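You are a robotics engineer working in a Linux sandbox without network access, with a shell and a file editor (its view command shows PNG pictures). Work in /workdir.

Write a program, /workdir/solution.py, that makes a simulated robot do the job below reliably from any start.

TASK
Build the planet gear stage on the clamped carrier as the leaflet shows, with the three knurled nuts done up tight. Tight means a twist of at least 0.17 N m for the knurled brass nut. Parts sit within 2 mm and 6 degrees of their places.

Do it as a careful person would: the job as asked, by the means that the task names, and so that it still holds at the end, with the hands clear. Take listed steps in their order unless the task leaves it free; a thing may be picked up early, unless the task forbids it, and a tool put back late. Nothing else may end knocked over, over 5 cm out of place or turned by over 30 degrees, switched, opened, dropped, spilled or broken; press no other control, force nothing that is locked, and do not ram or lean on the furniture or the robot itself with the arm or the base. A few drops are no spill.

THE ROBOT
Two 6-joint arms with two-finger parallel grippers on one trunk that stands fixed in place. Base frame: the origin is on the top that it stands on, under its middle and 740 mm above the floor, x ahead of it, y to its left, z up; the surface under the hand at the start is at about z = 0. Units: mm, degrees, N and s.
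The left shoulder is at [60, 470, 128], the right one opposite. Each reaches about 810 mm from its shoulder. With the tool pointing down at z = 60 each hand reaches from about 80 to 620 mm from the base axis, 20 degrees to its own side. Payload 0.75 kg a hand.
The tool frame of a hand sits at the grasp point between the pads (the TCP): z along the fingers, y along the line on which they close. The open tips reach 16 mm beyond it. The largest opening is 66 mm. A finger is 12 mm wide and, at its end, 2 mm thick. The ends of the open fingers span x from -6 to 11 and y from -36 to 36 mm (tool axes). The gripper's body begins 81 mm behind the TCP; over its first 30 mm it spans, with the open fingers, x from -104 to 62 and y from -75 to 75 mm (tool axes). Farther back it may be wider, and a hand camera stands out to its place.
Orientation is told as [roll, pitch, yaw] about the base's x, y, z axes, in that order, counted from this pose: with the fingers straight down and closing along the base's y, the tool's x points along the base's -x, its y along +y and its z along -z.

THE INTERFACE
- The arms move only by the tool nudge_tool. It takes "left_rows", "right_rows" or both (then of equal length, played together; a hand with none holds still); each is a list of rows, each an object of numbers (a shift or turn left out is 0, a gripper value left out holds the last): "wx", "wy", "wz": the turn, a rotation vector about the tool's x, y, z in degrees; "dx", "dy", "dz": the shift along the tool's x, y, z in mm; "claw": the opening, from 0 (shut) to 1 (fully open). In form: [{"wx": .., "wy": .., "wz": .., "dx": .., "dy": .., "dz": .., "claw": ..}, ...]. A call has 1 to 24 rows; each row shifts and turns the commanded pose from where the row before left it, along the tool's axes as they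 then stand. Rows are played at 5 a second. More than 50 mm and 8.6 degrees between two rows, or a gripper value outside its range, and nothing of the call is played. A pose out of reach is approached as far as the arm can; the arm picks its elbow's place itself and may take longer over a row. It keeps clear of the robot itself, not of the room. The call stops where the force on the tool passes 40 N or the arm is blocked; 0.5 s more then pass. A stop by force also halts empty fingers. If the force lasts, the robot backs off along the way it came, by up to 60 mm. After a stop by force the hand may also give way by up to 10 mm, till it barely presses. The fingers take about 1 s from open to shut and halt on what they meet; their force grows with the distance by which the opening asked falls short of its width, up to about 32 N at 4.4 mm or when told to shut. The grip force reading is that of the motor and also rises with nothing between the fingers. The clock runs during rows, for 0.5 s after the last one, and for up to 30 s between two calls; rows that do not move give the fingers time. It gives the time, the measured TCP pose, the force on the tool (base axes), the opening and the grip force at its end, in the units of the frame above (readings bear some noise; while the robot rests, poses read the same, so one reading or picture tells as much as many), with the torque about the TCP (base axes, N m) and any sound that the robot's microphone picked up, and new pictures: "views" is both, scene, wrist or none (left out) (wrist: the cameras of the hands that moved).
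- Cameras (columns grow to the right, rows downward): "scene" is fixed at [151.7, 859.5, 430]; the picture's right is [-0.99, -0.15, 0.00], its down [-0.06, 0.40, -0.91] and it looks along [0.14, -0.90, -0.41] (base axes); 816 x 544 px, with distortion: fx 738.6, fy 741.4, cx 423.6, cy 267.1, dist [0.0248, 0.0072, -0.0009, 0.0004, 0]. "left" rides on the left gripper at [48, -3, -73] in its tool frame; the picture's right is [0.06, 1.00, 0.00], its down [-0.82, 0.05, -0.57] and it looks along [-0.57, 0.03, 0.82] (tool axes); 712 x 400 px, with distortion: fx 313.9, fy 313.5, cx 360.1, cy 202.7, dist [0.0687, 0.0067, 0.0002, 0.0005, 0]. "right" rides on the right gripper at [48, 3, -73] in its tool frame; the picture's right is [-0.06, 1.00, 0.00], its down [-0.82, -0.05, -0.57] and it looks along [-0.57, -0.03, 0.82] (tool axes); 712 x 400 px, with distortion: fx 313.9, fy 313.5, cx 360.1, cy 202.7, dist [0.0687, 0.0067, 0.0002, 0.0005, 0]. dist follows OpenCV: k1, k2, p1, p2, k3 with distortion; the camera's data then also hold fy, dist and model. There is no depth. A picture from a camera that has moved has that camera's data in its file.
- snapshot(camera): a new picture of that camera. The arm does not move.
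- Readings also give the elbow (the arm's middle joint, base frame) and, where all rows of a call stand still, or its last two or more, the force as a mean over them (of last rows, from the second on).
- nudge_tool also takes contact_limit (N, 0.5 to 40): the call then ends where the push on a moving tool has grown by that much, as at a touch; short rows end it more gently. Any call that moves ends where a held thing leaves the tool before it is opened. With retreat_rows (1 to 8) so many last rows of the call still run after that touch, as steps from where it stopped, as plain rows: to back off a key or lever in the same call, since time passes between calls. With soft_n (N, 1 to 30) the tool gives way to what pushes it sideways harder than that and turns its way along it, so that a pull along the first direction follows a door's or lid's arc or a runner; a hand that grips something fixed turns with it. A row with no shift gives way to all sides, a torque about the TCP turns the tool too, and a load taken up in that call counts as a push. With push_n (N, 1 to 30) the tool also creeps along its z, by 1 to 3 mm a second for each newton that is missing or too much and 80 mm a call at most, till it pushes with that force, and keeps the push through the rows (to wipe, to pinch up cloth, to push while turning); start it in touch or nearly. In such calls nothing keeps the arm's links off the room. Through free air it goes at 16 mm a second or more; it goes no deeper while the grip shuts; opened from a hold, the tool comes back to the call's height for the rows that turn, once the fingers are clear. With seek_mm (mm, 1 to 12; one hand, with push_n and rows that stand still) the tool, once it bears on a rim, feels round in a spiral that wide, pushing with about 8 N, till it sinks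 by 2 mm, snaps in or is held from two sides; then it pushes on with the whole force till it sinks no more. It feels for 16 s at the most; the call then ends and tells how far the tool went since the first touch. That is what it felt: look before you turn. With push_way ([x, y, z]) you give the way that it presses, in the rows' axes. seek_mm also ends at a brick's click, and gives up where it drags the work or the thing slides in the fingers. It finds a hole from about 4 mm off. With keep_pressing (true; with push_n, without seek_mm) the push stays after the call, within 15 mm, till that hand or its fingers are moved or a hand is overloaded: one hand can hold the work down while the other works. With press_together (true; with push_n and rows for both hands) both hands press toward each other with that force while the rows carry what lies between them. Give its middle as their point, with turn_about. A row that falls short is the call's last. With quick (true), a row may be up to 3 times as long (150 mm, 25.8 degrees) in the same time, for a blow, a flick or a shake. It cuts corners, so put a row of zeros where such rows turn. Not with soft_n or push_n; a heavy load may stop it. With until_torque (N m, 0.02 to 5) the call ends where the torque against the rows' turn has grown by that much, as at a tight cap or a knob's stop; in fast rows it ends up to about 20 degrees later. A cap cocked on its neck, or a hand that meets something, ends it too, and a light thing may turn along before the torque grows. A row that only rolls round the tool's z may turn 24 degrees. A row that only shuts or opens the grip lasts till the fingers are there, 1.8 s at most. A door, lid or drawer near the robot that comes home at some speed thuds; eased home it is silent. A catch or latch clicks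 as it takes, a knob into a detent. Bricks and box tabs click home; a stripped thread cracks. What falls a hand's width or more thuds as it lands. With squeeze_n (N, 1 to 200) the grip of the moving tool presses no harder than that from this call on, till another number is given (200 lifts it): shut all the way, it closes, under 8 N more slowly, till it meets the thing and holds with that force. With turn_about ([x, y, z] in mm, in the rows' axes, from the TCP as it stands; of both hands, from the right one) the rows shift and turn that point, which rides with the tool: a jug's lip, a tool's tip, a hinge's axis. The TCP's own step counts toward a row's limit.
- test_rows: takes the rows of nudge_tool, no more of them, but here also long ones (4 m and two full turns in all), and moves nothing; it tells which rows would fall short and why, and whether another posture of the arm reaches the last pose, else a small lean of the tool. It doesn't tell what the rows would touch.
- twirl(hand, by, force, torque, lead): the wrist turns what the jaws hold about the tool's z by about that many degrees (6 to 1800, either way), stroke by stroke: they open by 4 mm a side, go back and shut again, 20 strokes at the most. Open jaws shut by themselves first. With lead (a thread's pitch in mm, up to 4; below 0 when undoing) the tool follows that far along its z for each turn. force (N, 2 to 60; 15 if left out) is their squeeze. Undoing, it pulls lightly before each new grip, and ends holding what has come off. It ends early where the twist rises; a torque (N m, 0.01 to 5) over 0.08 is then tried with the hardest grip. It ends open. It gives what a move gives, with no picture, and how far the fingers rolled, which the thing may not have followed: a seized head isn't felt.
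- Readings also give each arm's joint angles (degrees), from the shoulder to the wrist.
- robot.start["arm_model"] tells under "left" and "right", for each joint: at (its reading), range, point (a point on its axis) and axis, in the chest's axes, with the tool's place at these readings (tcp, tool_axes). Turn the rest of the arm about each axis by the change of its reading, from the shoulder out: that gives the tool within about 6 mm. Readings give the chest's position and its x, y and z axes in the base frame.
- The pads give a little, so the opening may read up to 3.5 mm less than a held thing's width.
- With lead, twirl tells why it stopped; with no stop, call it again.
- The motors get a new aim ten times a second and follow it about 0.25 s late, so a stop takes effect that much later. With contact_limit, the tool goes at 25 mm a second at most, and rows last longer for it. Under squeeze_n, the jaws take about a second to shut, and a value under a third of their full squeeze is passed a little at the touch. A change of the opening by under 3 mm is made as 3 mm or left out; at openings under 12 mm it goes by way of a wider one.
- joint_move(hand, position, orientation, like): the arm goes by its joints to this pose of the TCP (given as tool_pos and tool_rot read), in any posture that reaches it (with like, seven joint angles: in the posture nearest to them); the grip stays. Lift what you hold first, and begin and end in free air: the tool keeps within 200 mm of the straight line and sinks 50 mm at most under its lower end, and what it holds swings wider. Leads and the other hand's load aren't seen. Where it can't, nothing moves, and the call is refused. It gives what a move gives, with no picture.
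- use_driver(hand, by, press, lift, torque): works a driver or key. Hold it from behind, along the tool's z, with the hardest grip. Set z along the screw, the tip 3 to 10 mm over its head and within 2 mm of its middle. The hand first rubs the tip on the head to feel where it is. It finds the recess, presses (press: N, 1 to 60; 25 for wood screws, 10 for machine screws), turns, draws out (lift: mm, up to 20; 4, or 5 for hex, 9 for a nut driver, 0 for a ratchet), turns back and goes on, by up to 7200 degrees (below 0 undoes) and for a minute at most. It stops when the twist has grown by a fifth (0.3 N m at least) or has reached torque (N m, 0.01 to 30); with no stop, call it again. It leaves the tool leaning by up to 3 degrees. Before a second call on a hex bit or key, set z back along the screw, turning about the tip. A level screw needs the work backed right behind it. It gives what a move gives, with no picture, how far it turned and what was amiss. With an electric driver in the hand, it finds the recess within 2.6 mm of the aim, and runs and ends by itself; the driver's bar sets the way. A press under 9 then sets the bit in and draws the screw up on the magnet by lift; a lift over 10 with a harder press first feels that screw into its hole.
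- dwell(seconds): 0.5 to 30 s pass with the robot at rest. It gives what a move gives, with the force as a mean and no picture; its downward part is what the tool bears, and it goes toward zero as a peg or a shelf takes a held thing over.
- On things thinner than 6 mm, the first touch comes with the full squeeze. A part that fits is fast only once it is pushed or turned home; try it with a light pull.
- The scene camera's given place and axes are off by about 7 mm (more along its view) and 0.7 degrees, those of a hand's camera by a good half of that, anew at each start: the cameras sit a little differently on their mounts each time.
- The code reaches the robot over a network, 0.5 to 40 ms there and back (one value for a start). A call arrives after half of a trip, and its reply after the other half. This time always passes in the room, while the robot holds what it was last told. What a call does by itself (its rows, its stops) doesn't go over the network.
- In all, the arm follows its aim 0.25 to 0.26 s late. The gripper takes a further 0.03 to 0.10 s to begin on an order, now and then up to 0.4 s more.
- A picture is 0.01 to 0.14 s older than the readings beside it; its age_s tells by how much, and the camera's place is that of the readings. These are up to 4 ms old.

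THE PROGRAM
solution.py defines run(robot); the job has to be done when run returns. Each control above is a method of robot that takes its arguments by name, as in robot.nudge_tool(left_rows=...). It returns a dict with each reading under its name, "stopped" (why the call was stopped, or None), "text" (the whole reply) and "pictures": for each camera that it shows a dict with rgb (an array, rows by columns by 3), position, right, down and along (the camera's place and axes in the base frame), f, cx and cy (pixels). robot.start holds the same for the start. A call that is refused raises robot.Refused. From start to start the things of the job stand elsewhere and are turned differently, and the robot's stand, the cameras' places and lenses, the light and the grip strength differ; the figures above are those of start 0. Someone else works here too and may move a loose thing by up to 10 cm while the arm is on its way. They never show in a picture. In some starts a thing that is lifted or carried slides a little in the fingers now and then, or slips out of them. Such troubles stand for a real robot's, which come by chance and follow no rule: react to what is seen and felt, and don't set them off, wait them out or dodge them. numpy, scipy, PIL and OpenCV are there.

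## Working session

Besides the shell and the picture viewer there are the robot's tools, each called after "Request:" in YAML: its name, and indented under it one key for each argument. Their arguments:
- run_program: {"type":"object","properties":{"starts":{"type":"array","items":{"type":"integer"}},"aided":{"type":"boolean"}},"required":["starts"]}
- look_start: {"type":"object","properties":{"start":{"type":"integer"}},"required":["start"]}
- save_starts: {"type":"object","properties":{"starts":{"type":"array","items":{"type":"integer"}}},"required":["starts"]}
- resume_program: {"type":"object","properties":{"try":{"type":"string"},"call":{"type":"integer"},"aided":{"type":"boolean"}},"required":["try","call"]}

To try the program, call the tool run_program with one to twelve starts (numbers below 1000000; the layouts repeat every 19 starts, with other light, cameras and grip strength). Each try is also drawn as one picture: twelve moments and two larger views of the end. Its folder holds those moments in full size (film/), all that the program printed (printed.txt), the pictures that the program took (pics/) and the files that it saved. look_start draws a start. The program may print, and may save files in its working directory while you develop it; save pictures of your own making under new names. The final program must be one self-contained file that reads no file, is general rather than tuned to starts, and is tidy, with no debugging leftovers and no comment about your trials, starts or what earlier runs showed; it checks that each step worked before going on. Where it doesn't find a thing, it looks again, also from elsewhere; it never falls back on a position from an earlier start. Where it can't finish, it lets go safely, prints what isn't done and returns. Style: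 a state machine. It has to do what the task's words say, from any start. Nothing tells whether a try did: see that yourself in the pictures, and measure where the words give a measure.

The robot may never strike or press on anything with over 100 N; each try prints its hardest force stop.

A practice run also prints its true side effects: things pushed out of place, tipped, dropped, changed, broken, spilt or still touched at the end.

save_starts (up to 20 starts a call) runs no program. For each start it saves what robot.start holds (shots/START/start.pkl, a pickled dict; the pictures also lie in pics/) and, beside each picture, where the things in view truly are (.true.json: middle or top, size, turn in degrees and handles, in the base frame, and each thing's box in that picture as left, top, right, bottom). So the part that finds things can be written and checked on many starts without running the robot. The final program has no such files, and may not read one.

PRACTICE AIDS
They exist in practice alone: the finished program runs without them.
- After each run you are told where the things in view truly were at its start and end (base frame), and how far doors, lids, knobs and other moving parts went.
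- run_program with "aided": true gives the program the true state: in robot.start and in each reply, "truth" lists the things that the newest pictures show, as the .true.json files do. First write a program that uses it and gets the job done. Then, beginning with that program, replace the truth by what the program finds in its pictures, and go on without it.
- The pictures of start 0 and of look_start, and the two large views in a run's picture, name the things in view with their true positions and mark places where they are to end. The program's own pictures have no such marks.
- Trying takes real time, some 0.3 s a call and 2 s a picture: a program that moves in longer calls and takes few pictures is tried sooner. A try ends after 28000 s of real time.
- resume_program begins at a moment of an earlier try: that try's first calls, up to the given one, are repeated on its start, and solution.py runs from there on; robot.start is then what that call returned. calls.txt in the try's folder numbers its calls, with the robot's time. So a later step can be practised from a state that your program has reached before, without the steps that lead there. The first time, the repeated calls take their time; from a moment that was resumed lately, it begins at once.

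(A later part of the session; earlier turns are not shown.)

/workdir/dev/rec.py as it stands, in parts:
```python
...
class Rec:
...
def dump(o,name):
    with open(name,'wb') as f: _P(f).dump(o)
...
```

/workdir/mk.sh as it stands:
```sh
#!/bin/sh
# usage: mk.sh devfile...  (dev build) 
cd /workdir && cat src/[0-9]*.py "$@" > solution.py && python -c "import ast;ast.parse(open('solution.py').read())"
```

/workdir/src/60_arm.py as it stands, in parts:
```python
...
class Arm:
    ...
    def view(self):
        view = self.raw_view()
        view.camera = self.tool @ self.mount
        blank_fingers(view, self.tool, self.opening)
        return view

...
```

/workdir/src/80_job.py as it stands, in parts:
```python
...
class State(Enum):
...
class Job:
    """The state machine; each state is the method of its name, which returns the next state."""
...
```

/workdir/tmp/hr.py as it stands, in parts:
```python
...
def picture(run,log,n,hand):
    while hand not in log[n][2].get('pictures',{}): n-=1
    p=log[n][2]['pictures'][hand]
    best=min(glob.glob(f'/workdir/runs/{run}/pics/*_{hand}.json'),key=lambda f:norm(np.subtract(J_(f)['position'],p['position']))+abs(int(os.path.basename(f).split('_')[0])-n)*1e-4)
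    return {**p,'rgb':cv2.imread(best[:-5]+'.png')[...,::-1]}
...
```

View /workdir/runs/044_start220/film.png

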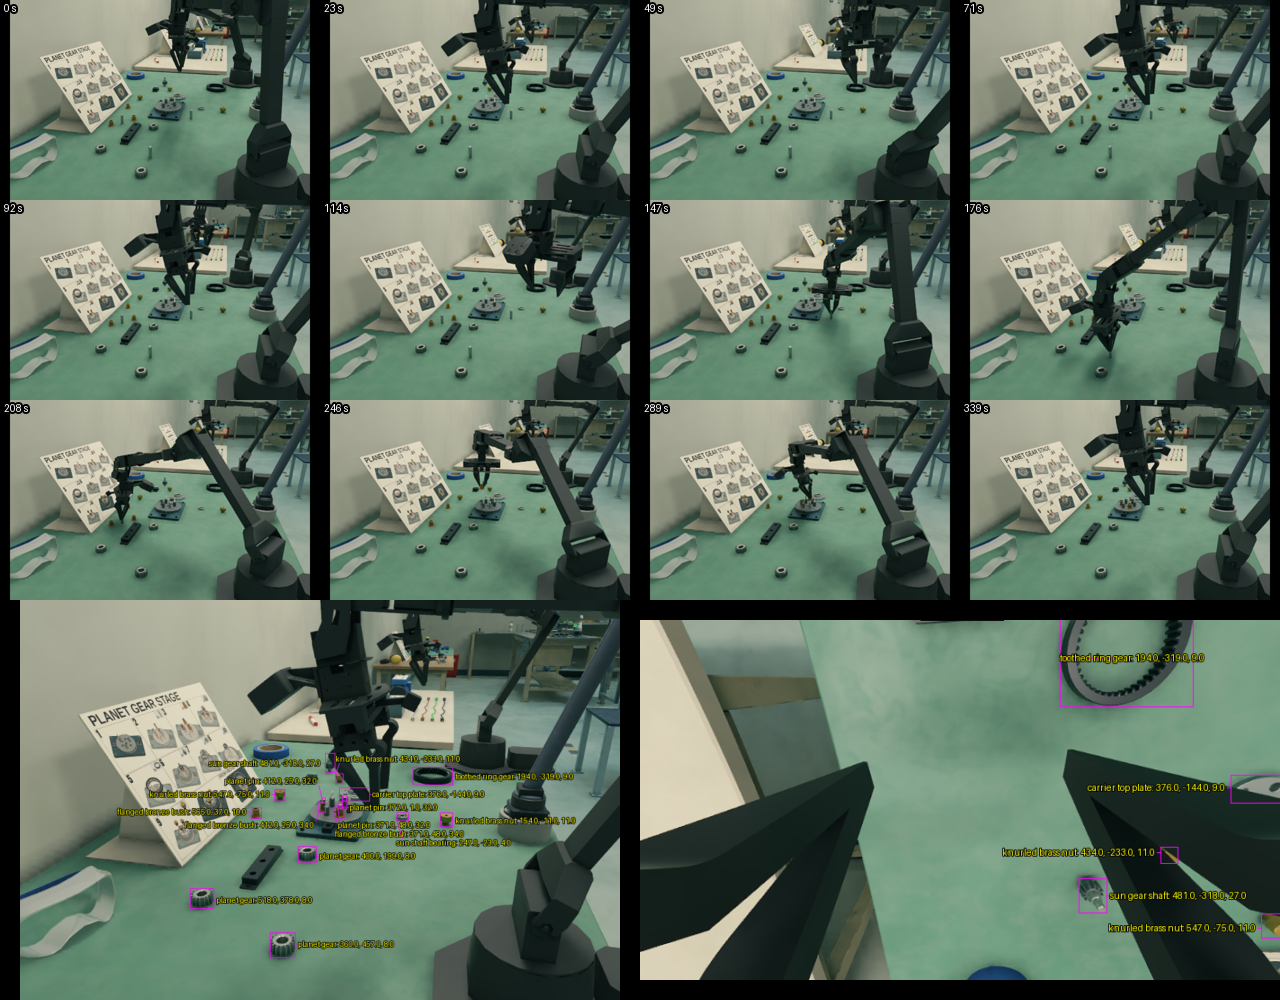

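```bash
cd /workdir; mkdir -p old/src_v9; cp src/* old/src_v9/; cp solution.py old/solution_v9.py; cat runs/044_start220/printed.txt; cat src/40_shapes.py; cat src/65_table.py
```

```text
Not done: bush, bush, planet, planet, planet, ring, sun, plate, bearing, nut, nut, nut. Stopped at the bush, as it stands too high.
# ---------------------------------------------------------------- the carrier and the parts

DISC = 24.0                                   # height of the carrier's disc over the table
PIN_ANGLES, PIN_CIRCLE = (0, 120, 240), 27.0
STUD_ANGLES, STUD_CIRCLE = (60, 180, 300), 28.95
PITCH = 1.0                                   # of the studs' thread
RUN_DOWN = 6 * 360                            # degrees that a nut turns from the thread's start to its seat
ALL, NEAR, FAR = Shape.ALL, Shape.NEAR, Shape.FAR


def carrier_shape():
    """The carrier, about the point of the table under its middle; x points at a pin's hole."""
    rims = [(0, 0, 57.25, DISC, ALL, 1), (0, 0, 5.28, DISC - 0.6, ALL, 1.5)]
    sides, lines, tubes = [], [], [(0, 0, 0, 56.5, 10, DISC - 1)]
    for pin, stud in zip(PIN_ANGLES, STUD_ANGLES):
        rims.append((*polar(PIN_CIRCLE, pin), 5.25, DISC - 0.6, ALL, 1.5))
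        x, y = polar(STUD_CIRCLE, stud)
        rims += [(x, y, 5.85, DISC, NEAR, 0.7), (x, y, 6.0, DISC + 19.5, ALL, 0.5), (x, y, 2.85, DISC + 38.8, FAR, 0.5)]
        sides += [(x, y, 5.85, DISC + 1, DISC + 18, 0.7), (x, y, 3.0, DISC + 21, DISC + 38, 0.7)]
        tubes += [(x, y, 0, 5.8, DISC, DISC + 19.5), (x, y, 0, 2.85, DISC, DISC + 38.8)]
    for a in (-1, 1):
        lines.append(((62.9 * a, -82, 10.2), (62.9 * a, 82, 10.2), (-a, 0, 0), 0.7))
        tubes += [(0, a * y, 0, 12, 10, 22) for y in (60, 72, 80)]
        for b in (-1, 1):
            lines.append(((14 * b, 90.6 * a, 10.2), (55 * b, 90.6 * a, 10.2), (0, -a, 0), 0.7))
            rims += [(51.7 * a, 79.6 * b, 4.3, 13.6, FAR, 0.7), (51.7 * a, 79.6 * b, 4.3, 10.4, NEAR, 0.7)]
    return Shape(rims, sides, lines, tubes)


CARRIER = carrier_shape()
BASE = np.array([63.0, 91.0])                 # half the size of the carrier's base plate
BASE_TOP = 10.0
STAGE_TOP = DISC + 58                         # nothing on the carrier rises above this


def turned(rims, sides, tubes):
    """A shape made of circles, cylinders and tubes about one axis."""
    return Shape([(0, 0, *rim) for rim in rims], [(0, 0, *side) for side in sides], (),
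                 [(0, 0, *tube) for tube in tubes])


def hoop(radius, z):
    return [(*polar(radius, angle), z) for angle in range(0, 360, 15)]


# redness, blueness and brightness of each metal's warmest spots, counted from the table's
STEEL, DARK_STEEL, BRONZE, BRASS = (0.25, 0.09, 0.1), (0.1, 0.13, -0.65), (0.65, -0.68, -0.55), (0.45, -0.5, -0.1)


@dataclass(frozen=True, eq=False)
class Kind:
    name: str
    colour: tuple
    profile: tuple      # radius, lower and upper end of each cylinder of its body
    bore: float
    shape: Shape        # its edges as seen from above
    width: float        # between the fingers that hold it
    hold: float         # how far below its top the fingertips go
    straddle: float     # the opening at which the fingertips can press on its top
    tilts: tuple = (0,)     # how it can rest on the table
    period: float = 0       # the turn after which it fits again; 0 if any turn will do
    chamfer: float = 0      # at both its ends

    @property
    def height(self):
        return self.profile[-1][2]

    @property
    def radius(self):
        return max(radius for radius, _, _ in self.profile)

    @property
    def area(self):
        """About how much of the table it covers when it has fallen."""
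        side = sum(2 * radius * (z1 - z0) for radius, z0, z1 in self.profile)
        return side if self.height > self.radius else np.pi * (self.radius ** 2 - self.bore ** 2)

    @property
    def grey(self):
        return self.colour in (STEEL, DARK_STEEL)

    @property
    def broad(self):
        return self.radius > 30

    @property
    def reversible(self):
        return len(self.profile) == 1

    @cached_property
    def outline(self):
        """Its plain edges: good from any side or, for a broad part, at any turn."""
        if self.broad:
            return Shape([rim for rim in self.shape.rims if not any(rim[:2])], self.shape.sides, (), self.shape.tubes)
        body = [(radius, max(z0, self.chamfer), min(z1, self.height - self.chamfer)) for radius, z0, z1 in self.profile]
        rims = [(radius, z, ALL, 0.7) for radius, *ends in body for z in ends]
        if self.bore or self.chamfer:
            rims += [(self.bore or body[0][0] - self.chamfer, z, ALL, 1) for z in (0, self.height)]
        return turned(rims, [(radius, z0 + 0.5, z1 - 0.5, 1) for radius, z0, z1 in body if z1 - z0 > 4],
                      [(self.bore and self.bore + 0.3, radius - 0.2, z0 + 0.2, z1 - 0.2) for radius, z0, z1 in body])

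    @cached_property
    def hoops(self):
        """Points round both ends of each cylinder."""
        return np.array([hoop(radius, z0) + hoop(radius, z1) for radius, z0, z1 in self.profile])

    def rest(self, tilt):
        """Its pose when it rests with its middle over the origin and its top end tilted towards x."""
        frame = pose(rot([0, tilt, 0])) @ pose(None, [0, 0, -self.height / 2])
        return shifted(frame, -UP * apply(frame, self.hoops)[..., 2].min())


PIN = Kind('pin', STEEL, ((5, 0, 39),), 0,
           turned([(3.8, 39, ALL, 1), (4.96, 37.7, NEAR, 1), (4.92, 0.5, NEAR, 0.7)], [(4.92, 2, 37, 0.7)],
                  [(0, 3.5, 0, 38.5), (0, 4.7, 2, 37)]), 10, 14, 0, (0, 90), chamfer=1.25)
BUSH = Kind('bush', BRONZE, ((10.9, 0, 2), (7.45, 2, 19)), 5.2,
            turned([(10.8, 1.6, ALL, 1), (7.42, 1.8, NEAR, 0.5), (6.85, 19, ALL, 0.7), (5.17, 18.9, ALL, 1)],
                   [(7.42, 3, 18, 1)], [(5.5, 7.1, 1, 18.3), (5.5, 10.3, 0, 1.2)]), 15, 10, 12, (0, 101, 180))
PLANET = Kind('planet', STEEL, ((16.2, 0, 16),), 8,
              turned([(12.58, 16, ALL, 1), (8.37, 16, NEAR, 1), (7.6, 15, FAR, 1), (7.85, 0, FAR, 0.4)], [],
                     [(8.6, 12, 0, 15.7), (8.6, 15, 1, 13)]), 33, 10, 19, (0, 90))
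RING = Kind('ring', DARK_STEEL, ((52.4, 0, 18),), 40.5,
            turned([(52.35, 18, ALL, 1), (52.3, 0, NEAR, 1), (44.3, 18, FAR, 0.3)], [(52.35, 1, 17, 1)],
                   [(45, 51.5, 0, 17.2), (41, 46, 1, 15)]), 12.5, 9, 0)
RING_TOP = turned([(52.35, 18, ALL, 1), (44.3, 18, ALL, 2.5)], [], [])
SUN = Kind('sun', STEEL, ((5, 0, 10), (13, 10, 26.5), (7, 26.5, 38.5), (5, 38.5, 54)), 0,
           turned([(3.75, 54, ALL, 1), (4.96, 52.5, NEAR, 1), (7.0, 38.6, ALL, 1), (9.47, 26.8, ALL, 1),
                   (6.92, 26.8, NEAR, 1)], [(4.96, 40, 52, 0.7), (6.92, 28, 37, 0.7)],
                  [(0, 3.5, 0, 53.5), (0, 4.7, 0, 52), (0, 6.7, 10, 38), (0, 9.2, 10, 26.3), (0, 12, 11, 24)]),
           10, 12, 0, (0, 90, 107), chamfer=1.25)
PLATE = Kind('plate', STEEL, ((37.8, 0, 8), (16.3, 8, 17)), 7.1,
             turned([(37.65, 8, ALL, 1), (37.8, 0, NEAR, 0.4), (16.4, 17, ALL, 0.7), (13.4, 16, ALL, 0.7),
                     (16.15, 8, NEAR, 0.7), (7.13, 9, ALL, 1)], [(16.15, 9, 16, 0.7)],
                    [(14, 15.7, 7, 16.5), (7.6, 37.2, 0, 7.6)])
             + Shape([(*polar(PIN_CIRCLE, angle), 5.4, 8, ALL, 1.5) for angle in PIN_ANGLES]
                     + [(*polar(STUD_CIRCLE, angle), 3.6, 8, ALL, 1.5) for angle in STUD_ANGLES]), 32.5, 7, 27, period=120)
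BEARING = Kind('bearing', STEEL, ((13, 0, 8),), 5.2,
               turned([(12.93, 8, ALL, 1), (10.63, 8, ALL, 1), (7.58, 8, ALL, 1), (5.22, 8, ALL, 1)],
                      [(12.95, 0.5, 7, 0.4)], [(5.5, 12.6, 0, 7.7)]), 26, 5, 17, (0, 90))
NUT = Kind('nut', BRASS, ((6.4, 0, 10.8), (11.8, 10.8, 22)), 3.8,
           turned([(11.65, 22, ALL, 1), (3.39, 22, ALL, 1.5), (12.0, 10.8, NEAR, 0.7), (6.9, 0, NEAR, 0.7)],
                  [(12.0, 11.5, 21, 0.7), (6.9, 0.5, 10, 0.7)], [(3.6, 11.4, 11, 21.7), (3.6, 6.6, 0, 11)]),
           24, 9, 12, (0, 90, 65, 180))
KINDS = (PIN, BUSH, PLANET, RING, SUN, PLATE, BEARING, NUT)


@dataclass(frozen=True, eq=False)
class Slot:
    """A part's place on the carrier; heights are those of the part's foot over the table."""

    kind: Kind
    place: tuple
    seat: float
    entry: float        # where it first meets a close fit
    loose: float        # where the fingers let go of it

    @property
    def clear(self):
        """Where it hangs over all that is on the carrier."""
        return max(self.entry + 16, DISC + 48)

    def frame(self, carrier, height, turn=0.0):
        return carrier @ upright(*self.place, height, turn)


def leaflet():
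    """The slots in the order of the leaflet's steps."""
    pins = [tuple(polar(PIN_CIRCLE, angle)) for angle in PIN_ANGLES]
    studs = [tuple(polar(STUD_CIRCLE, angle)) for angle in STUD_ANGLES]
    steps = [(PIN, pins, -12, 0, -10), (BUSH, pins, 0, 27.5, 3), (PLANET, pins, 2, 19, 5), (RING, [(0, 0)], 0, 18, 9),
             (SUN, [(0, 0)], -10, 7, -8), (PLATE, [(0, 0)], 20, 39, 22), (BEARING, [(0, 0)], 29.5, 44, 34.5),
             (NUT, studs, 28, 39, 35)]
    return [Slot(kind, place, *(DISC + height for height in heights))
            for kind, places, *heights in steps for place in places]


def slot_of(kind):
    return next(slot for slot in leaflet() if slot.kind is kind)


# ---------------------------------------------------------------- the table

class Table:
    """What is known of the table: its loose parts, and how high other things rise on it."""

    CELL, CORNER, SIZE = 8.0, np.array([-200.0, -720.0]), (125, 181)
    LEVELS = (240, 190, 150, 115, 85, 60, 40, 25, 12, 0)
    RANGE = 600         # from the carrier, within which a stray part is looked for
    DOUBT = 0.25        # what a view takes from a part's score; a view that shows the part adds its own

    def __init__(self, calibration):
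        self.calibration = calibration
        self.parts = []
        self.built = CARRIER        # with what has been fitted to it
        self.fitted = []
        self.stray = None           # the kind of which a part has fallen, or has been moved
        self.leads, self.blanks = [], []        # where it may be, and where it has been looked for in vain
        self.cells = self.CORNER + self.CELL * np.moveaxis(np.indices(self.SIZE), 0, -1)
        self.heights = np.full(self.SIZE, 300.0)

    def take_in(self, view):
        """Adds what a view shows; gives the parts in it."""
        carrier = self.calibration.carrier
        base = [(x * BASE[0], y * BASE[1], z) for x in (-1, 1) for y in (-1, 1) for z in (0, 12)]
        known = grown(filled([view.project(apply(carrier, base + hoop(40, STAGE_TOP)))], view.free.shape), 6)
        view.marked = view.marked & ~known | view.warm
        found = [part for part in spot_parts(view) if not self.on_carrier(part.place)]
        for lead in self.traces(view) if self.stray else ():
            self.add_lead(lead)
        self.carve(view, known | filled([piece for part in found for piece in part.pieces(view)], known.shape))
        for part in self.parts:
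            if not (part.tilt or part.level) and part.shown(view) > 0.95 and norm(part.frame[:3, 3] - view.eye) < 520:
                part.score -= self.DOUBT
        for part in found:
            same = next(filter(part.resembles, self.parts), None)
            if same:
                same.place, same.score = (same.place + part.place) / 2, same.score + part.score
                same.face(part.frame)
                part.sure = same.sure
            elif part.kind is self.stray and len(part.kind.tilts) > 1:
                self.add_lead(replace(part, sure=True))
            else:
                self.parts.append(replace(part, score=part.score - self.DOUBT))
        self.parts = [part for part in self.parts if part.score > 0]
        return found

    def fit(self, slot, turn):
        """Takes note of a part that sits in its slot; the ring has too much play to serve as a landmark."""
        shape = slot.kind.shape.moved(*slot.place, slot.seat, turn)
        self.built = self.built + (Shape(tubes=shape.tubes) if slot.kind is RING else shape)
        place = slot.frame(self.calibration.carrier, 0)[:2, 3]
        self.fitted.append(Part(slot.kind, 0, place, level=slot.seat, sure=True))

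    def on_carrier(self, place):
        return (abs(apply(inverse(self.calibration.carrier), [*place, 0])[:2]) < BASE - 4).all()

    def lose(self, kind):
        """Begins the hunt for a stray part of a kind; with None, ends it."""
        self.stray, self.leads, self.blanks = kind, [], []
        for part in [part for kind in KINDS for part in self.credible(kind)] if kind else ():
            part.sure = part.sure or part.score > 0.5

    def add_lead(self, lead):
        same = next((other for other in self.leads if norm(other.place - lead.place) < 30), None)
        if same:
            same.score, same.sure = same.score + lead.score, same.sure or lead.sure
        elif all(norm(place - lead.place) > 25 for place in self.blanks):
            self.leads.append(lead)

    def next_lead(self, last=None):
        """Takes the weightiest lead off the list; after a closer look at one, the weightiest near it, if there is any."""
        leads = [lead for lead in self.leads if not last or norm(lead.place - last.place) < 50]
        lead = max(leads, key=SCORE, default=last)
        self.leads = [other for other in self.leads if other is not lead]
        return replace(lead, sure=lead.sure or bool(last and last.sure))

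    def blank_known(self, view, kind, but=None):
        """Takes from the view's free pixels those of known things that have the colour of a kind of part."""
        parts = [part for part in self.parts + self.fitted if part.sure and (kind.grey or not part.kind.grey)]
        pieces = [piece for part in parts if not (but and but.resembles(part)) for piece in part.pieces(view)]
        for x, y, _, radius, z0, z1 in CARRIER.tubes if kind.grey else ():
            pieces.append(view.project(apply(self.calibration.carrier, np.add(hoop(radius, z0) + hoop(radius, z1), (x, y, 0)))))
        return view.without(grown(filled(pieces, view.free.shape), 4))

    def traces(self, view):
        """Where the view shows the stray part's colour in a place that was seen bare before; scored by their size."""
        kind, view = self.stray, self.blank_known(view, self.stray)
        mask = (view.metals[int(kind.grey)] > 0.7) & (view.tint[..., 2] > -1.3) & view.free
        pixels = np.argwhere(mask)[:, ::-1]
        for level in self.LEVELS if len(pixels) else ():
            if level < view.eye[2] - 40:
                mask[tuple(pixels[self.under(self.heights, view.on_level(pixels, level + 3)) > level + 12].T[::-1])] = False
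        for pixel, area in patches(view, cv2.morphologyEx(mask.astype(np.uint8), cv2.MORPH_OPEN, np.ones((2, 2))) > 0):
            ray = np.array([view.on_level(pixel, level + 8)[0] for level in range(60, -1, -4)])
            point = ray[np.argmax(self.support(ray) > ray[:, 2] - 10)]
            distance = norm(point - view.eye)
            size = area * (distance / view.focal[0]) ** 2 / kind.area
            if distance < 520 and 0.15 < size < 3 and norm(point[:2] - self.calibration.carrier[:2, 3]) < self.RANGE:
                yield Part(kind, 0, point[:2], score=min(size, 1 / size), level=self.support(point))

    def support(self, points):
        """The height of the carrier's broad surfaces, or of the table, under these points."""
        local = apply(inverse(self.calibration.carrier), points)
        levels = BASE_TOP * (abs(local[..., :2]) < BASE).all(-1)
        for x, y, inner, outer, _, top in self.built.tubes[self.built.tubes[:, 3] > 11]:
            apart = np.hypot(local[..., 0] - x, local[..., 1] - y)
            levels = np.maximum(levels, top * (apart < outer) * (apart >= inner))
        return levels

    def carve(self, view, known):
        """Lowers the heights wherever the view shows the bare table, or known things, through them."""
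        doubtful = view.marked | (view.cast[..., 0] > 0.08) & (view.cast[..., 2] < 0) | (view.cast[..., 2] < -0.55)
        blocked = grown(doubtful & ~grown(known, 8) | ~view.free, 4)
        for level in self.LEVELS:
            pixels = view.project(np.insert(self.cells, 2, level + 3, axis=-1).reshape(-1, 3))
            clear = view.shows(pixels)
            clear[clear] = ~blocked[tuple(np.round(pixels[clear]).astype(int).T[::-1])]
            self.heights[clear.reshape(self.SIZE) & (self.heights > level)] = level

    def forget(self, part):
        self.parts = [other for other in self.parts if not overlap(other, part)]

    def credible(self, kind):
        """The parts of a kind that the views bear out, the surest first."""
        parts = [part for part in self.parts if part.kind is kind and part.score > 0.12
                 and not any(overlap(part, other) and other.score > part.score for other in self.parts)]
        return sorted(parts, key=lambda part: -part.score)

    def relief(self, without=None):
        """How high things rise over each cell, with the carrier and the loose parts."""
        heights = self.heights.copy()
        local = (self.cells - self.calibration.carrier[:2, 3]) @ self.calibration.carrier[:2, :2]
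        stamps = [((abs(local) < BASE + 4).all(-1), BASE_TOP)]
        stamps += [(np.linalg.norm(local - (x, y), axis=-1) < radius + 5, top) for x, y, _, radius, _, top in self.built.tubes]
        for part in self.parts:
            if not (without and overlap(part, without)):
                points = apply(part.frame, part.kind.hoops).reshape(-1, 3)
                reach = np.linalg.norm(points[:, :2] - part.place, axis=1).max() + 5
                stamps.append((np.linalg.norm(self.cells - part.place, axis=-1) < reach, points[:, 2].max()))
        for cells, height in stamps:
            heights[cells] = np.maximum(heights[cells], height)
        return heights

    def gap(self, points, without):
        """How near each point comes to the carrier, to a part that is sure to stand there, or to another thing's core."""
        local = apply(inverse(self.calibration.carrier), points + self.calibration.table * UP)
        base = (np.concatenate([abs(local[..., :2]), local[..., 2:]], -1) - (*BASE, BASE_TOP)).max(-1)
        parts = Shape(tubes=[(*part.place, part.kind.bore, *cylinder) for part in self.parts
                             for cylinder in part.kind.profile if part.sure and not overlap(part, without)])
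        core = self.under(cv2.erode(self.heights, np.ones((3, 3))), points) > np.maximum(points[..., 2], 0)
        return np.min([base, self.built.gap(local), parts.gap(points), np.where(core, 1.0, np.inf)], 0)

    def under(self, relief, points):
        index = np.clip(np.round((points[..., :2] - self.CORNER) / self.CELL).astype(int), 0, np.array(self.SIZE) - 1)
        return relief[index[..., 0], index[..., 1]]

    def widened(self, relief, by):
        size = 2 * round(by / self.CELL) + 1
        return cv2.dilate(relief, cv2.getStructuringElement(cv2.MORPH_ELLIPSE, (size, size)))

    def crowding(self, relief, points):
        """How badly each set of points runs into things or comes near them."""
        cost = 0.0
        for heights, weight in ((relief, 3.0), (self.widened(relief, 16), 0.7)):
            depth = np.clip((self.under(heights, points) - points[..., 2]) / 8, 0, 1)
            cost = cost + weight * (depth.max(-1) + 8 * depth.mean(-1))
        return cost


def outlook(arm, azimuth, radius, roll):
    """A pose from which the hand's camera looks over the table; azimuth counts towards the other arm."""
    azimuth *= -np.sign(arm.chain.shoulder[1])
    turn = rot([0, 0, azimuth + roll]) @ TOOL_DOWN @ rot([0, 12, 0])
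    return pose(turn, np.r_[arm.chain.shoulder[:2] + polar(radius, azimuth), 440] + HAND_LENGTH * turn[:, 2])


class Survey:
    """Keeps track of where a thing may lie unseen, and picks the views that show most of that."""

    def __init__(self, arms):
        self.spots = np.array([(x, y, 10.0) for x in range(-60, 701, 20) for y in range(-600, 601, 20)])
        apart = np.min([np.linalg.norm(self.spots[:, :2] - arm.chain.shoulder[:2], axis=1) for arm in arms], 0)
        self.area = (apart > 120) & (apart < 700) & (np.linalg.norm(self.spots, axis=1) > 90)
        self.doubt = np.zeros(len(self.spots))
        self.outlooks = [entry for arm in arms for entry in self.outlooks_of(arm)]

    def outlooks_of(self, arm):
        view = arm.view()
        room = cv2.distanceTransform(np.pad(view.free, 1).astype(np.uint8), cv2.DIST_L2, 3)
        for tool in [outlook(arm, azimuth, radius, roll) for azimuth in (-15, 10, 35, 55, 72)
                     for radius in (130, 220, 310, 400, 480) for roll in (-70, 0, 70)]:
            if arm.margins(tool).min() > 2:
                view.camera = tool @ arm.mount
                u, v = np.clip(np.round(view.project(self.spots)) + 1, 0, np.array(room.shape[::-1]) - 1).astype(int).T
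                distance = np.linalg.norm(self.spots - view.eye, axis=1)
                margin = room[v, u] * distance / view.focal[0]
                yield arm, tool, 0.9 * np.clip(margin / 40, 0, 1) * np.clip((620 - distance) / 170, 0, 1)

    def suspect(self, everywhere, near=None, spread=70.0):
        self.doubt = everywhere * self.area
        if near is not None:
            self.doubt = self.doubt + 30 * np.exp(-(np.linalg.norm(self.spots[:, :2] - near[:2], axis=1) / spread) ** 2 / 2)

    @property
    def done(self):
        return self.doubt[self.area].mean() < 0.05

    def next_view(self, active):
        """The arm and the pose that show most for the time that it takes to get there."""
        def worth(entry):
            arm, tool, shows = entry
            step = step_between(arm.tool, tool)
            return shows @ self.doubt / (3 + max(norm(step[:3]) / 150, norm(step[3:]) / 35) + 10 * (arm is not active))

        arm, tool, shows = max(self.outlooks, key=worth)
        self.doubt = self.doubt * (1 - shows)
        return arm, tool


def locate_carrier(view):
    """The carrier's rough pose, from its blue base plate, or None."""
    tint = view.tint
    blue = (tint[..., 1] > 0.2) & (tint[..., 1] - tint[..., 0] > 0.38) & (tint[..., 2] > -1.5) & view.free
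    blue = cv2.morphologyEx(blue.astype(np.uint8), cv2.MORPH_OPEN, np.ones((3, 3)))
    count, labels, stats, _ = cv2.connectedComponentsWithStats(grown(blue, 12).astype(np.uint8))
    for label in 1 + np.argsort(-stats[1:, cv2.CC_STAT_AREA])[:3]:
        pixels = np.argwhere((labels == label) & (blue > 0))[::4, ::-1]
        if len(pixels) < 50:
            break
        middle, size, angle = cv2.minAreaRect(view.on_level(pixels, 10)[:, :2].astype(np.float32))
        yaw = wrap(angle + 90 * (size[0] > size[1]), 180)
        fit = max((view.find(CARRIER, upright(*middle, 0, turn), np.diag(np.square([12.0, 12, 8, 3, 3, 4])))
                   for turn in (0, yaw, yaw + 180)), key=SCORE)
        if fit.score > 0.35:
            return fit.pose
    return None
```

```bash
cd /workdir; cat > dev/tobush.py <<'E'
_ch=Job.choose
Job.choose=lambda j:State.END if len(j.todo)<=11 else _ch(j)
_sp0=Job.see_placed
def _sp1(j,view,height,leeway):
    os.makedirs('pl',exist_ok=True); a=j.arm
    pickle.dump(dict(camera=view.camera,tool=a.tool,opening=a.opening,truth=Rec.now.last.get('truth'),png=cv2.imencode('.png',view.rgb.astype(np.uint8))[1],pic={k:x for k,x in a.picture.items() if k!='rgb'},carrier=j.carrier,todo=len(j.todo),turn=j.move.turn),open('pl/%04d.pkl'%Rec.now.n,'wb'))
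    return _sp0(j,view,height,leeway)
Job.see_placed=_sp1
E
./mk.sh dev/rec.py dev/hooks.py dev/tobush.py
```

```text
(no output)
```

Request:
run_program:
  starts: [220]
  aided: true

```text
start 220: the program ran to its end; ended at 377 s after 110 calls; force stops 0; side effects: none; picture: runs/045_start220/film.png
truly, at the start (base frame, mm): planet pin middle [276.0, 85.0, 20.0], turned 130.0 degrees; flanged bronze bush middle [496.0, 145.0, 10.0], turned -34.0 degrees; planet gear middle [360.0, 457.0, 8.0], turned 30.0 degrees; planet pin middle [529.0, 187.0, 20.0], turned -111.0 degrees; flanged bronze bush middle [564.0, 210.0, 10.0], turned 169.0 degrees; planet gear middle [400.0, 199.0, 8.0], turned -122.0 degrees; planet pin middle [359.0, 377.0, 20.0], turned -139.0 degrees; flanged bronze bush middle [565.0, 37.0, 10.0], turned 87.0 degrees; planet gear middle [518.0, 378.0, 8.0], turned -38.0 degrees; toothed ring gear middle [194.0, -319.0, 9.0], turned -125.0 degrees; sun gear shaft middle [481.0, -318.0, 27.0], turned 141.0 degrees; carrier top plate middle [376.0, -144.0, 9.0], turned -170.0 degrees; sun shaft bearing middle [247.0, -23.0, 4.0], turned -160.0 degrees; knurled brass nut middle [547.0, -75.0, 11.0], turned 12.0 degrees; knurled brass nut middle [434.0, -233.0, 11.0], turned 36.0 degrees; knurled brass nut middle [154.0, -11.0, 11.0], turned -49.0 degrees
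truly, at the end (base frame, mm): planet pin middle [412.0, 25.0, 32.0], turned 137.0 degrees; flanged bronze bush middle [412.0, 25.0, 34.0], turned -34.0 degrees; planet gear middle [360.0, 457.0, 8.0], turned 30.0 degrees; planet pin middle [372.0, 1.0, 32.0], turned 128.0 degrees; flanged bronze bush middle [372.0, 48.0, 34.0], turned -12.0 degrees; planet gear middle [400.0, 199.0, 8.0], turned -122.0 degrees; planet pin middle [372.0, 48.0, 32.0], turned -127.0 degrees; flanged bronze bush middle [565.0, 37.0, 10.0], turned 87.0 degrees; planet gear middle [518.0, 378.0, 8.0], turned -38.0 degrees; toothed ring gear middle [194.0, -319.0, 9.0], turned -125.0 degrees; sun gear shaft middle [481.0, -318.0, 27.0], turned 141.0 degrees; carrier top plate middle [376.0, -144.0, 9.0], turned -170.0 degrees; sun shaft bearing middle [247.0, -23.0, 4.0], turned -160.0 degrees; knurled brass nut middle [547.0, -75.0, 11.0], turned 12.0 degrees; knurled brass nut middle [434.0, -233.0, 11.0], turned 36.0 degrees; knurled brass nut middle [154.0, -11.0, 11.0], turned -49.0 degrees
Not done: bush, planet, planet, planet, ring, sun, plate, bearing, nut, nut, nut. Stopped at the bush, as None.
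602 377
```

```bash
cd /workdir; ./mk.sh; grep -n "placed\|STATE CHECK\|STATE PRESS\|PLAN" runs/045_start220/out.txt | cut -c1-200; tail -42 runs/045_start220/out.txt | cut -c1-170; ls runs/045_start220/pl; cat src/20_edges.py
```

```text
10:29 168s PLAN pin left cost 1.3 at [278.2  85.9] tilt 0 score 2.35 lean 8 span 10 
35:41 204s STATE CHECK 0
37:42 206s   placed 0.76 n48 [-0.2 -0.1 -0.6  0.1  0.  -0. ] TRUE [412.  25.] [12.0, 51.0] t0 y137.0
38:42 206s   placed 0.65 n54 [-0.5  0.4  3.4 -1.4  0.  -0. ] TRUE [412.  25.] [12.0, 51.0] t0 y137.0
40:42 206s PLAN pin left cost 0.0 at [359.1 373.6] tilt 0 score 0.92 lean 0 span 10 
66:55 238s STATE CHECK 1
68:56 240s   placed 0.41 n50 [-0.   0.4  0.1  0.6 -0.1  0. ] TRUE [371.  48.] [12.0, 51.0] t0 y-129.0
69:56 240s   placed 0.33 n58 [-0.6 -0.1  5.4  0.4 -1.5  0. ] TRUE [371.  48.] [12.0, 51.0] t0 y-129.0
71:56 240s PLAN pin left cost 2.4 at [529.4 186.5] tilt 0 score 0.89 lean 8 span 10 
96:70 280s STATE CHECK 2
98:71 282s   placed 0.54 n50 [-0.2 -0.2  0.  -0.1  0.3 -0. ] TRUE [372.   1.] [12.0, 51.0] t0 y128.0
99:71 282s   placed 0.51 n56 [ 0.1 -0.8  6.4  1.  -0.   0. ] TRUE [372.   1.] [12.0, 51.0] t0 y128.0
101:71 282s PLAN bush left cost 1.3 at [498.2 143.6] tilt 0 score 3.79 lean 4 span 15 
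128:86 320s STATE CHECK 3
130:87 322s   placed 0.52 n81 [-0.2  0.1  0.9  0.4  0.3  0. ] TRUE [412.  25.] [24.0, 43.0] t0 y-34.0
131:87 322s   placed 0.57 n93 [-0.4  0.9  4.4 -0.1  0.3  0. ] TRUE [412.  25.] [24.0, 43.0] t0 y-34.0
133:87 322s PLAN bush left cost 4.7 at [565.7 211.8] tilt 0 score 2.85 lean 16 span 15 
159:101 359s STATE CHECK 4
161:102 362s   placed 0.57 n94 [-0.2 -0.1  1.6  0.1  0.  -0. ] TRUE [372.  49.] [24.0, 43.0] t0 y-12.0
162:102 362s   placed 0.73 n105 [-0.9  0.1  5.7  0.   0.6  0. ] TRUE [372.  49.] [24.0, 43.0] t0 y-12.0
163:102 362s STATE PRESS 4
168:107 370s STATE CHECK 4
170:108 372s   placed 0.66 n101 [-0.5 -0.3  2.5 -0.1  0.2  0. ] TRUE [372.  48.] [24.0, 43.0] t0 y-12.0
171:108 372s   placed 0.75 n104 [-0.9 -0.4  5.8 -0.1  0.8  0. ] TRUE [372.  48.] [24.0, 43.0] t0 y-12.0
87 322s STATE CHOOSE 4
87 322s PLAN bush left cost 4.7 at [565.7 211.8] tilt 0 score 2.85 lean 16 span 15 
87 322s STATE APPROACH 4
88 327s   see part 0.63 n83 [ 0.2 -0.1 -0.1 -0. ] TRUE [564. 210.] [0.0, 19.0] t0 y169.0
89 332s   see part 0.56 n164 [-1.   0.4  0.3  0. ] TRUE [564. 210.] [0.0, 19.0] t0 y169.0
89 332s STATE GRASP 4
90 335s   dip r [ 0.5 -0.3  1.2]  F [ 1.8 -2.1  4.4]
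90 335s   see part 0.51 n178 [ 0.2  0.3 -0.2 -0. ] TRUE [564. 210.] [0.0, 19.0] t0 y169.0
91 336s   grip 0 -> 13.9
92 339s   held 0.64/0.65 n94 [-0.6 -0.  -0.4  0.1 -0.7  0.1] h 49.7 sw 0
92 339s STATE CARRY 4
94 346s   see car 0.56 n482 [-0.2  0.1 -0.1  0. ] 
94 346s   held 0.58/0.59 n93 [ 0.3 -0.1 -0.4  0.3  0.2  0.3] h 48.3 sw 0
95 348s   see car 0.58 n488 [-0.1  0.  -0.1  0. ] 
95 348s   held 0.55/0.64 n94 [ 1.   0.4 -1.3 -0.4  0.6 -0.9] h 22.1 sw 1
95 348s STATE INSERT 4
96 351s   dip r [ 1.5 -0.3  1.2] h 8.2 off 1.6 tilt 0.1 F [ 0.8 -1.9  4.3]
96 351s   see car 0.58 n520 [ 0.1 -0.   0.  -0. ] 
96 351s   held 0.66/0.70 n91 [-0.   0.   0.2 -0.1  0.3 -0.1] h 8.0 sw 1
97 353s   dip  [ 0.5 -0.2 -0.3] h -5.3 off 0.4 tilt 0.3 F [ 1.6 -1.6  4.5]
97 353s   held 0.68/0.71 n92 [-0.1 -0.   0.2 -0.1  0.4 -0.1] h -5.6 sw 1
97 353s STATE LOWER 4
98 355s   dip  [-0.7  0.2 -5.8] h -18.3 off 0.9 tilt 0.5 F [ 6.6 -8.1  2.6]
99 357s   dip  [-0.3  0.1 -0.6] h -25.9 off 0.3 tilt 0.2 F [ 9.3 -9.2 10.7]
100 358s   dip  [-0.3  0.1  0. ] h -25.9 off 0.3 tilt 0.2 F [ 7.9 -8.9  9.1]
100 358s   held 0.55/0.58 n91 [ 0.2  0.  -0.1 -0.   0.4 -0. ] h -25.8 sw 2
101 359s   grip 21 -> 20.9
101 359s STATE CHECK 4
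102 362s   see car 0.59 n555 [-0.  0. -0. -0.] 
102 362s   placed 0.57 n94 [-0.2 -0.1  1.6  0.1  0.  -0. ] TRUE [372.  49.] [24.0, 43.0] t0 y-12.0
102 362s   placed 0.73 n105 [-0.9  0.1  5.7  0.   0.6  0. ] TRUE [372.  49.] [24.0, 43.0] t0 y-12.0
102 362s STATE PRESS 4
104 366s   dip r [ 1.3  0.6 -0.6]  F [ 3.4 -1.5  2.9]
105 367s   dip  [0.8 0.3 0.5]  F [ 1.9 -1.9  3.7]
106 368s   dip  [ 1.  -0.3  7. ]  F [ 6.3 -6.1 16.1]
107 370s   dip  [-1.   2.  -6.5]  F [-8.4  9.6 -2.3]
107 370s STATE CHECK 4
108 372s   see car 0.60 n554 [ 0.  -0.  -0.1 -0. ] 
108 372s   placed 0.66 n101 [-0.5 -0.3  2.5 -0.1  0.2  0. ] TRUE [372.  48.] [24.0, 43.0] t0 y-12.0
108 372s   placed 0.75 n104 [-0.9 -0.4  5.8 -0.1  0.8  0. ] TRUE [372.  48.] [24.0, 43.0] t0 y-12.0
108 372s STATE CHOOSE 5
110 377s END 11 None
0042.pkl
0056.pkl
0071.pkl
0087.pkl
0102.pkl
0108.pkl
# ---------------------------------------------------------------- pictures and edge fitting

class Shape:
    """Edges of a thing in its own frame, and the upright tubes that make it opaque.

    rims: (x, y, radius, z, arc, weight), where arc says which half shows as an edge.
    sides: (x, y, radius, z0, z1, weight), the outlines of upright cylinders.
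    lines: (from, to, facing, weight), seen only from the side that facing points to.
    tubes: (x, y, inner radius, outer radius, z0, z1).
    """

    ALL, NEAR, FAR = 0, 1, -1

    def __init__(self, rims=(), sides=(), lines=(), tubes=()):
        self.rims, self.sides, self.lines = list(rims), list(sides), list(lines)
        self.tubes = np.array(list(tubes), float).reshape(-1, 6)

    def moved(self, x, y, z, yaw=0.0):
        frame = upright(x, y, z, yaw)

        def xy(item):
            return tuple(apply(frame, [item[0], item[1], 0])[:2])

        return Shape([(*xy(r), r[2], r[3] + z, *r[4:]) for r in self.rims],
                     [(*xy(s), s[2], s[3] + z, s[4] + z, s[5]) for s in self.sides],
                     [(apply(frame, a), apply(frame, b), frame[:3, :3] @ n, w) for a, b, n, w in self.lines],
                     [(*xy(t), t[2], t[3], t[4] + z, t[5] + z) for t in self.tubes])

    def __add__(self, other):
        return Shape(self.rims + other.rims, self.sides + other.sides, self.lines + other.lines,
                     np.vstack([self.tubes, other.tubes]))

    def samples(self, eye, spacing):
        """Points, tangents and weights along the edges, for a camera at eye."""
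        out = []
        for x, y, radius, z, arc, weight in self.rims:
            angles = np.linspace(0, 2 * np.pi, max(12, int(6.3 * radius / spacing)), endpoint=False)
            outward = np.c_[np.cos(angles), np.sin(angles), 0 * angles]
            if arc:
                outward = outward[arc * outward[:, :2] @ unit(eye[:2] - (x, y)) > -0.1]
            out.append((outward * radius + (x, y, z), np.cross(UP, outward), weight))
        lines = [(a, b, weight) for a, b, facing, weight in self.lines if np.dot(facing, eye - a) >= 0]
        for x, y, radius, z0, z1, weight in self.sides:
            away = eye[:2] - (x, y)
            if norm(away) > 1.2 * radius:
                half = np.degrees(np.arccos(radius / norm(away)))
                for sign in (-1, 1):
                    foot = polar(radius, bearing_of(away) + sign * half) + (x, y)
                    lines.append(((*foot, z0), (*foot, z1), weight))
        for a, b, weight in lines:
            along = np.subtract(b, a)
            count = max(2, int(norm(along) / spacing))
            shares = (np.arange(count)[:, None] + 0.5) / count
            out.append((a + shares * along, np.tile(unit(along), (count, 1)), weight))
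        return (np.vstack([o[0] for o in out]), np.vstack([o[1] for o in out]),
                np.concatenate([np.full(len(o[0]), float(o[2])) for o in out]))

    def hides(self, points, eye, margin=-0.25):
        """Which of the points lie behind a tube, grown by margin, for a camera at eye."""
        hidden = np.zeros(len(points), bool)
        ray = eye - points
        rise = np.where(abs(ray[:, 2]) < 1e-6, 1e-6, ray[:, 2])
        flat = (ray[:, :2] ** 2).sum(1) + 1e-9
        for x, y, inner, outer, z0, z1 in self.tubes:
            a, b = (z0 - margin - points[:, 2]) / rise, (z1 + margin - points[:, 2]) / rise
            enter, leave = np.maximum(np.minimum(a, b), 0), np.minimum(np.maximum(a, b), 1)
            start = points[:, :2] - (x, y)
            closest = np.clip(-(start * ray[:, :2]).sum(1) / flat, enter, leave)
            near, first, last = (np.linalg.norm(start + t[:, None] * ray[:, :2], axis=1)
                                 for t in (closest, enter, leave))
            hidden |= (leave > enter) & (near < outer + margin) & (np.maximum(first, last) > inner - margin)
        return hidden

    def gap(self, points):
        """How near each point comes to a tube."""
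        gap = np.full(points.shape[:-1], np.inf)
        for x, y, inner, outer, z0, z1 in self.tubes:
            radius = np.hypot(points[..., 0] - x, points[..., 1] - y)
            aside = np.maximum(radius - outer, inner - radius) if inner else radius - outer
            over = np.maximum(points[..., 2] - z1, z0 - points[..., 2])
            gap = np.minimum(gap, np.hypot(aside.clip(0), over.clip(0)) + np.minimum(np.maximum(aside, over), 0))
        return gap


SCORE = attrgetter('score')


@dataclass
class Fit:
    pose: np.ndarray
    score: float          # share of the visible edge points that lie on an edge of the picture
    count: int            # number of visible edge points
    info: np.ndarray      # what the edges alone tell about a step of the pose


class View:
    """A picture, the pose of its camera, and the pixels that the fingers leave free."""

    def __init__(self, picture):
        self.rgb = picture['rgb'].astype(np.float32)
        self.focal = np.array([picture['f'], picture.get('fy', picture['f'])])
        self.centre = np.array([picture['cx'], picture['cy']])
        self.dist = np.array(picture.get('dist', np.zeros(5)), float)
        axes = np.array([picture['right'], picture['down'], picture['along']]).T
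        self.camera = pose(Rotation.from_matrix(axes).as_matrix(), picture['position'])
        self.free = np.ones(self.rgb.shape[:2], bool)
        self.smooth = cv2.GaussianBlur(self.rgb, (0, 0), 0.7)

    @property
    def eye(self):
        return self.camera[:3, 3]

    def without(self, mask):
        """The same view with fewer free pixels."""
        view = copy(self)
        view.tint, view.free = self.tint, self.free & ~mask
        return view

    def project(self, points):
        local = apply(inverse(self.camera), points)
        flat = local[..., :2] / np.maximum(local[..., 2:], 1.0)
        x, y = flat[..., 0], flat[..., 1]
        r2 = np.minimum(x * x + y * y, 4.0)
        k1, k2, p1, p2, k3 = self.dist
        gain = 1 + r2 * (k1 + r2 * (k2 + r2 * k3))
        bent = np.stack([x * gain + 2 * p1 * x * y + p2 * (r2 + 2 * x * x),
                         y * gain + 2 * p2 * x * y + p1 * (r2 + 2 * y * y)], -1)
        return bent * self.focal + self.centre

    def rays(self, pixels):
        lens = np.array([[self.focal[0], 0, self.centre[0]], [0, self.focal[1], self.centre[1]], [0, 0, 1]])
        flat = cv2.undistortPoints(np.array(pixels, float).reshape(-1, 1, 2), lens, self.dist).reshape(-1, 2)
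        return np.c_[flat, np.ones(len(flat))] @ self.camera[:3, :3].T

    def on_level(self, pixels, z):
        """Where the rays through the pixels meet the level z."""
        rays = self.rays(pixels)
        return self.eye + rays * ((z - self.eye[2]) / np.minimum(rays[:, 2:], -0.05))

    def shows(self, pixels, border=3):
        height, width = self.free.shape
        u, v = np.round(pixels).astype(int).T
        inside = (u >= border) & (u < width - border) & (v >= border) & (v < height - border)
        return inside & self.free[np.clip(v, 0, height - 1), np.clip(u, 0, width - 1)]

    def edges(self, shape, frame, cover=(), pitch=3.0):
        """The shape's visible edge points, their tangents and weights, about pitch pixels apart.

        cover lists the (shape, pose) pairs of other things that may be in the way.
        """
        eye = apply(inverse(frame), self.eye)
        points, tangents, weights = shape.samples(eye, pitch * norm(eye) / self.focal[0])
        world = apply(frame, points)
        keep = self.shows(self.project(world))
        keep[keep] = ~shape.hides(points[keep], eye)
        for other, other_frame in cover:
            back = inverse(other_frame)
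            keep[keep] = ~other.hides(apply(back, world[keep]), apply(back, self.eye), 0.7)
        return points[keep], tangents[keep], weights[keep]

    def normals(self, frame, points, tangents):
        """The pixels of edge points and the edges' normals there."""
        pixels = self.project(apply(frame, points))
        along = unit(self.project(apply(frame, points + 0.1 * tangents)) - pixels)
        return pixels, along[:, ::-1] * (1, -1)

    def nearest_edges(self, pixels, normals, reach):
        """Offset along each normal to the likeliest edge within reach, and that edge's contrast."""
        offsets = np.arange(-np.ceil(reach) - 1, np.ceil(reach) + 1.1, 0.5)
        grid = (pixels[:, None] + offsets[:, None] * normals[:, None]).astype(np.float32)
        aside = (0.8 * normals[:, None, ::-1] * (1, -1)).astype(np.float32)
        profile = sum(cv2.remap(self.smooth, grid + side * aside, None, cv2.INTER_CUBIC,
                                borderMode=cv2.BORDER_REPLICATE) for side in (-1, 1)) / 2
        slope = np.linalg.norm(profile[:, 2:] - profile[:, :-2], axis=2)
        before, here, after = slope[:, :-2], slope[:, 1:-1], slope[:, 2:]
        contrast = here / (profile[:, 2:-2].mean(2) + 40)
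        merit = np.sqrt(contrast) * np.exp(-(offsets[2:-2] / reach) ** 2) * (here >= before) * (here > after)
        at = np.arange(len(pixels)), merit.argmax(1)
        fine = 0.25 * (before[at] - after[at]) / np.minimum(before[at] - 2 * here[at] + after[at], -1e-6)
        return offsets[2:-2][at[1]] + np.clip(fine, -0.25, 0.25), contrast[at] * (merit[at] > 0)

    def match(self, frame, points, tangents, weights, reach):
        """Offsets to the picture's edges, their robust weights, and their rates of change with a step."""
        pixels, normals = self.normals(frame, points, tangents)
        offsets, contrast = self.nearest_edges(pixels, normals, reach)
        trust = weights * np.clip(contrast / 0.08 - 0.25, 0, 1) / (1 + (offsets / (0.4 * reach)) ** 2) ** 2
        world = apply(frame, points)
        shift = np.stack([((self.project(world + 0.1 * axis) - pixels) * normals).sum(1) * 10
                          for axis in np.eye(3)], 1)
        return offsets, trust, np.c_[shift, np.radians(np.cross(world - frame[:3, 3], shift))]

    def fit(self, shape, frame, spread, cover=(), reaches=(4, 3, 2, 1.5, 1.5), prior=None):
        """Pose of the shape that lays its edges on the picture's, starting at frame.

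        spread gives how far the pose may lie from the prior (frame, if left out): six standard
        deviations or their covariance.
        """
        prior = frame if prior is None else prior
        spread = np.asarray(spread, float)
        stiffness = np.linalg.inv(spread if spread.ndim == 2 else np.diag(spread ** 2))
        for reach in reaches:
            points, tangents, weights = self.edges(shape, frame, cover)
            if len(points) < 8:
                return Fit(frame, 0.0, len(points), np.zeros((6, 6)))
            for _ in range(2):
                offsets, trust, rates = self.match(frame, points, tangents, weights, reach)
                weighted = rates.T * trust * (1.5 / reach) ** 2
                info = weighted @ rates
                pull = weighted @ offsets + stiffness @ step_between(frame, prior)
                frame = stepped(frame, np.linalg.solve(info + stiffness, pull))
        return Fit(frame, float(trust.sum() / weights.sum()), len(points), info)

    def find(self, shape, frame, spread, cover=()):
        """Like fit, for a shape that may lie many pixels from where frame puts it."""
        sight = unit(frame[:3, 3] - self.eye)
        deep = np.sqrt(sight @ spread[:3, :3] @ sight)
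        radius = 2 + 3 * np.sqrt(np.linalg.eigvalsh(spread[:3, :3])[-1])
        starts = [self.search(shape, shifted(frame, depth * sight), radius, cover)
                  for depth in ((-1.3 * deep, 0, 1.3 * deep) if deep > 4 else (0,))]
        if abs(self.project(starts[0][:3, 3]) - self.project(frame[:3, 3])).max() > 2:
            starts.append(frame)
        reaches = (9, 7, 5, 4, 3, 2, 2) if radius > 12 else (5, 3, 2, 2)
        return max((self.fit(shape, start, spread, cover, reaches, frame) for start in starts), key=SCORE)

    def search(self, shape, frame, radius, cover=()):
        """The frame, shifted across the line of sight by up to radius mm to where its edges fit best."""
        points, tangents, weights = self.edges(shape, frame, cover, pitch=4.0)
        if len(points) < 8:
            return frame
        middle = apply(frame, points.mean(0))
        depth = (middle - self.eye) @ self.camera[:3, 2]
        span = int(np.ceil(radius * self.focal[0] / depth))
        pixels, normals = self.normals(frame, points, tangents)
        ways = np.round(bearing_of(normals.T) / 22.5).astype(int) % 8
        maps = np.pad(self.edge_maps, ((0, 0), (span, span), (span, span)), constant_values=0.15)
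        votes = np.zeros((2 * span + 1, 2 * span + 1), np.float32)
        for (u, v), way, weight in zip(np.round(pixels).astype(int), ways, weights):
            votes += weight * maps[way, v:v + 2 * span + 1, u:u + 2 * span + 1]
        best = np.array(np.unravel_index(votes.argmax(), votes.shape))[::-1] - span
        return shifted(frame, self.eye + depth * self.rays(self.project(middle) + best)[0] - middle)

    @cached_property
    def edge_maps(self):
        """For eight directions, how clearly each pixel lies on an edge across that direction."""
        image = cv2.GaussianBlur(self.rgb, (0, 0), 1.2)
        light = image.mean(2, keepdims=True) + 40
        gx, gy = (cv2.Sobel(image, -1, *order, scale=0.125) / light for order in ((1, 0), (0, 1)))
        xx, xy, yy = (gx * gx).sum(2), (gx * gy).sum(2), (gy * gy).sum(2)
        total = xx + yy + 1e-9
        strength = np.clip(np.sqrt(total) / 0.08 - 0.15, 0, 1)
        maps = []
        for way in range(8):
            c, s = polar(1, 22.5 * way).astype(np.float32)
            maps.append(np.where(self.free, strength * ((c * c * xx + 2 * c * s * xy + s * s * yy) / total) ** 3, 0.15))
        return np.array(maps, np.float32)

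    @cached_property
    def cast(self):
        """Redness, blueness and brightness (logarithms), each counted from that of the green table."""
        logs = np.log(cv2.GaussianBlur(self.rgb, (0, 0), 1.0) + 4)
        cast = np.dstack([logs[..., 0] - logs[..., 1], logs[..., 2] - logs[..., 1], logs[..., 1]])
        green = (cast[..., 0] < -0.18) & (cast[..., 1] < 0.05) & (cast[..., 2] > 4.0) & self.free
        return cast - np.median(cast[green] if green.sum() > 500 else cast.reshape(-1, 3), axis=0)

    @cached_property
    def tint(self):
        """The same, counted from the table nearby, which takes out soft shadows."""
        rough = cv2.morphologyEx(self.cast[..., 2], cv2.MORPH_GRADIENT, np.ones((11, 11))) > 0.2
        plain = ((abs(self.cast) < (0.12, 0.12, 0.8)).all(2) & ~rough & self.free).astype(np.float32)
        return self.cast - cv2.blur(self.cast * plain[..., None], (61, 61)) / (cv2.blur(plain, (61, 61))[..., None] + 0.005)

    @cached_property
    def warm(self):
        """The pixels that are redder than the table, as bare metal is."""
        return self.tint[..., 0] > 0.12

    @cached_property
    def metals(self):
        """How far each pixel looks like a yellow metal, and how far like a grey one, from 0 to 1."""
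        yellow, bare = np.clip([(-self.tint[..., 1] - 0.1) / 0.25, (self.tint[..., 0] - 0.02) / 0.1], 0, 1)
        return yellow, bare * (1 - yellow)

    @cached_property
    def marked(self):
        """The pixels that don't show the table."""
        return self.warm | (abs(self.tint[..., 1]) > 0.2) | (abs(self.tint[..., 2]) > 0.3)


def filled(pieces, size):
    """The mask of an outline, given by the pixels of each of its convex pieces."""
    mask = np.zeros(size, np.uint8)
    for pixels in pieces:
        cv2.fillConvexPoly(mask, cv2.convexHull(np.round(pixels * 8).astype(np.int32)), 1, shift=3)
    return mask > 0


def grown(mask, pixels):
    disc = cv2.getStructuringElement(cv2.MORPH_ELLIPSE, (2 * pixels + 1, 2 * pixels + 1))
    return cv2.dilate(mask.astype(np.uint8), disc) > 0
```

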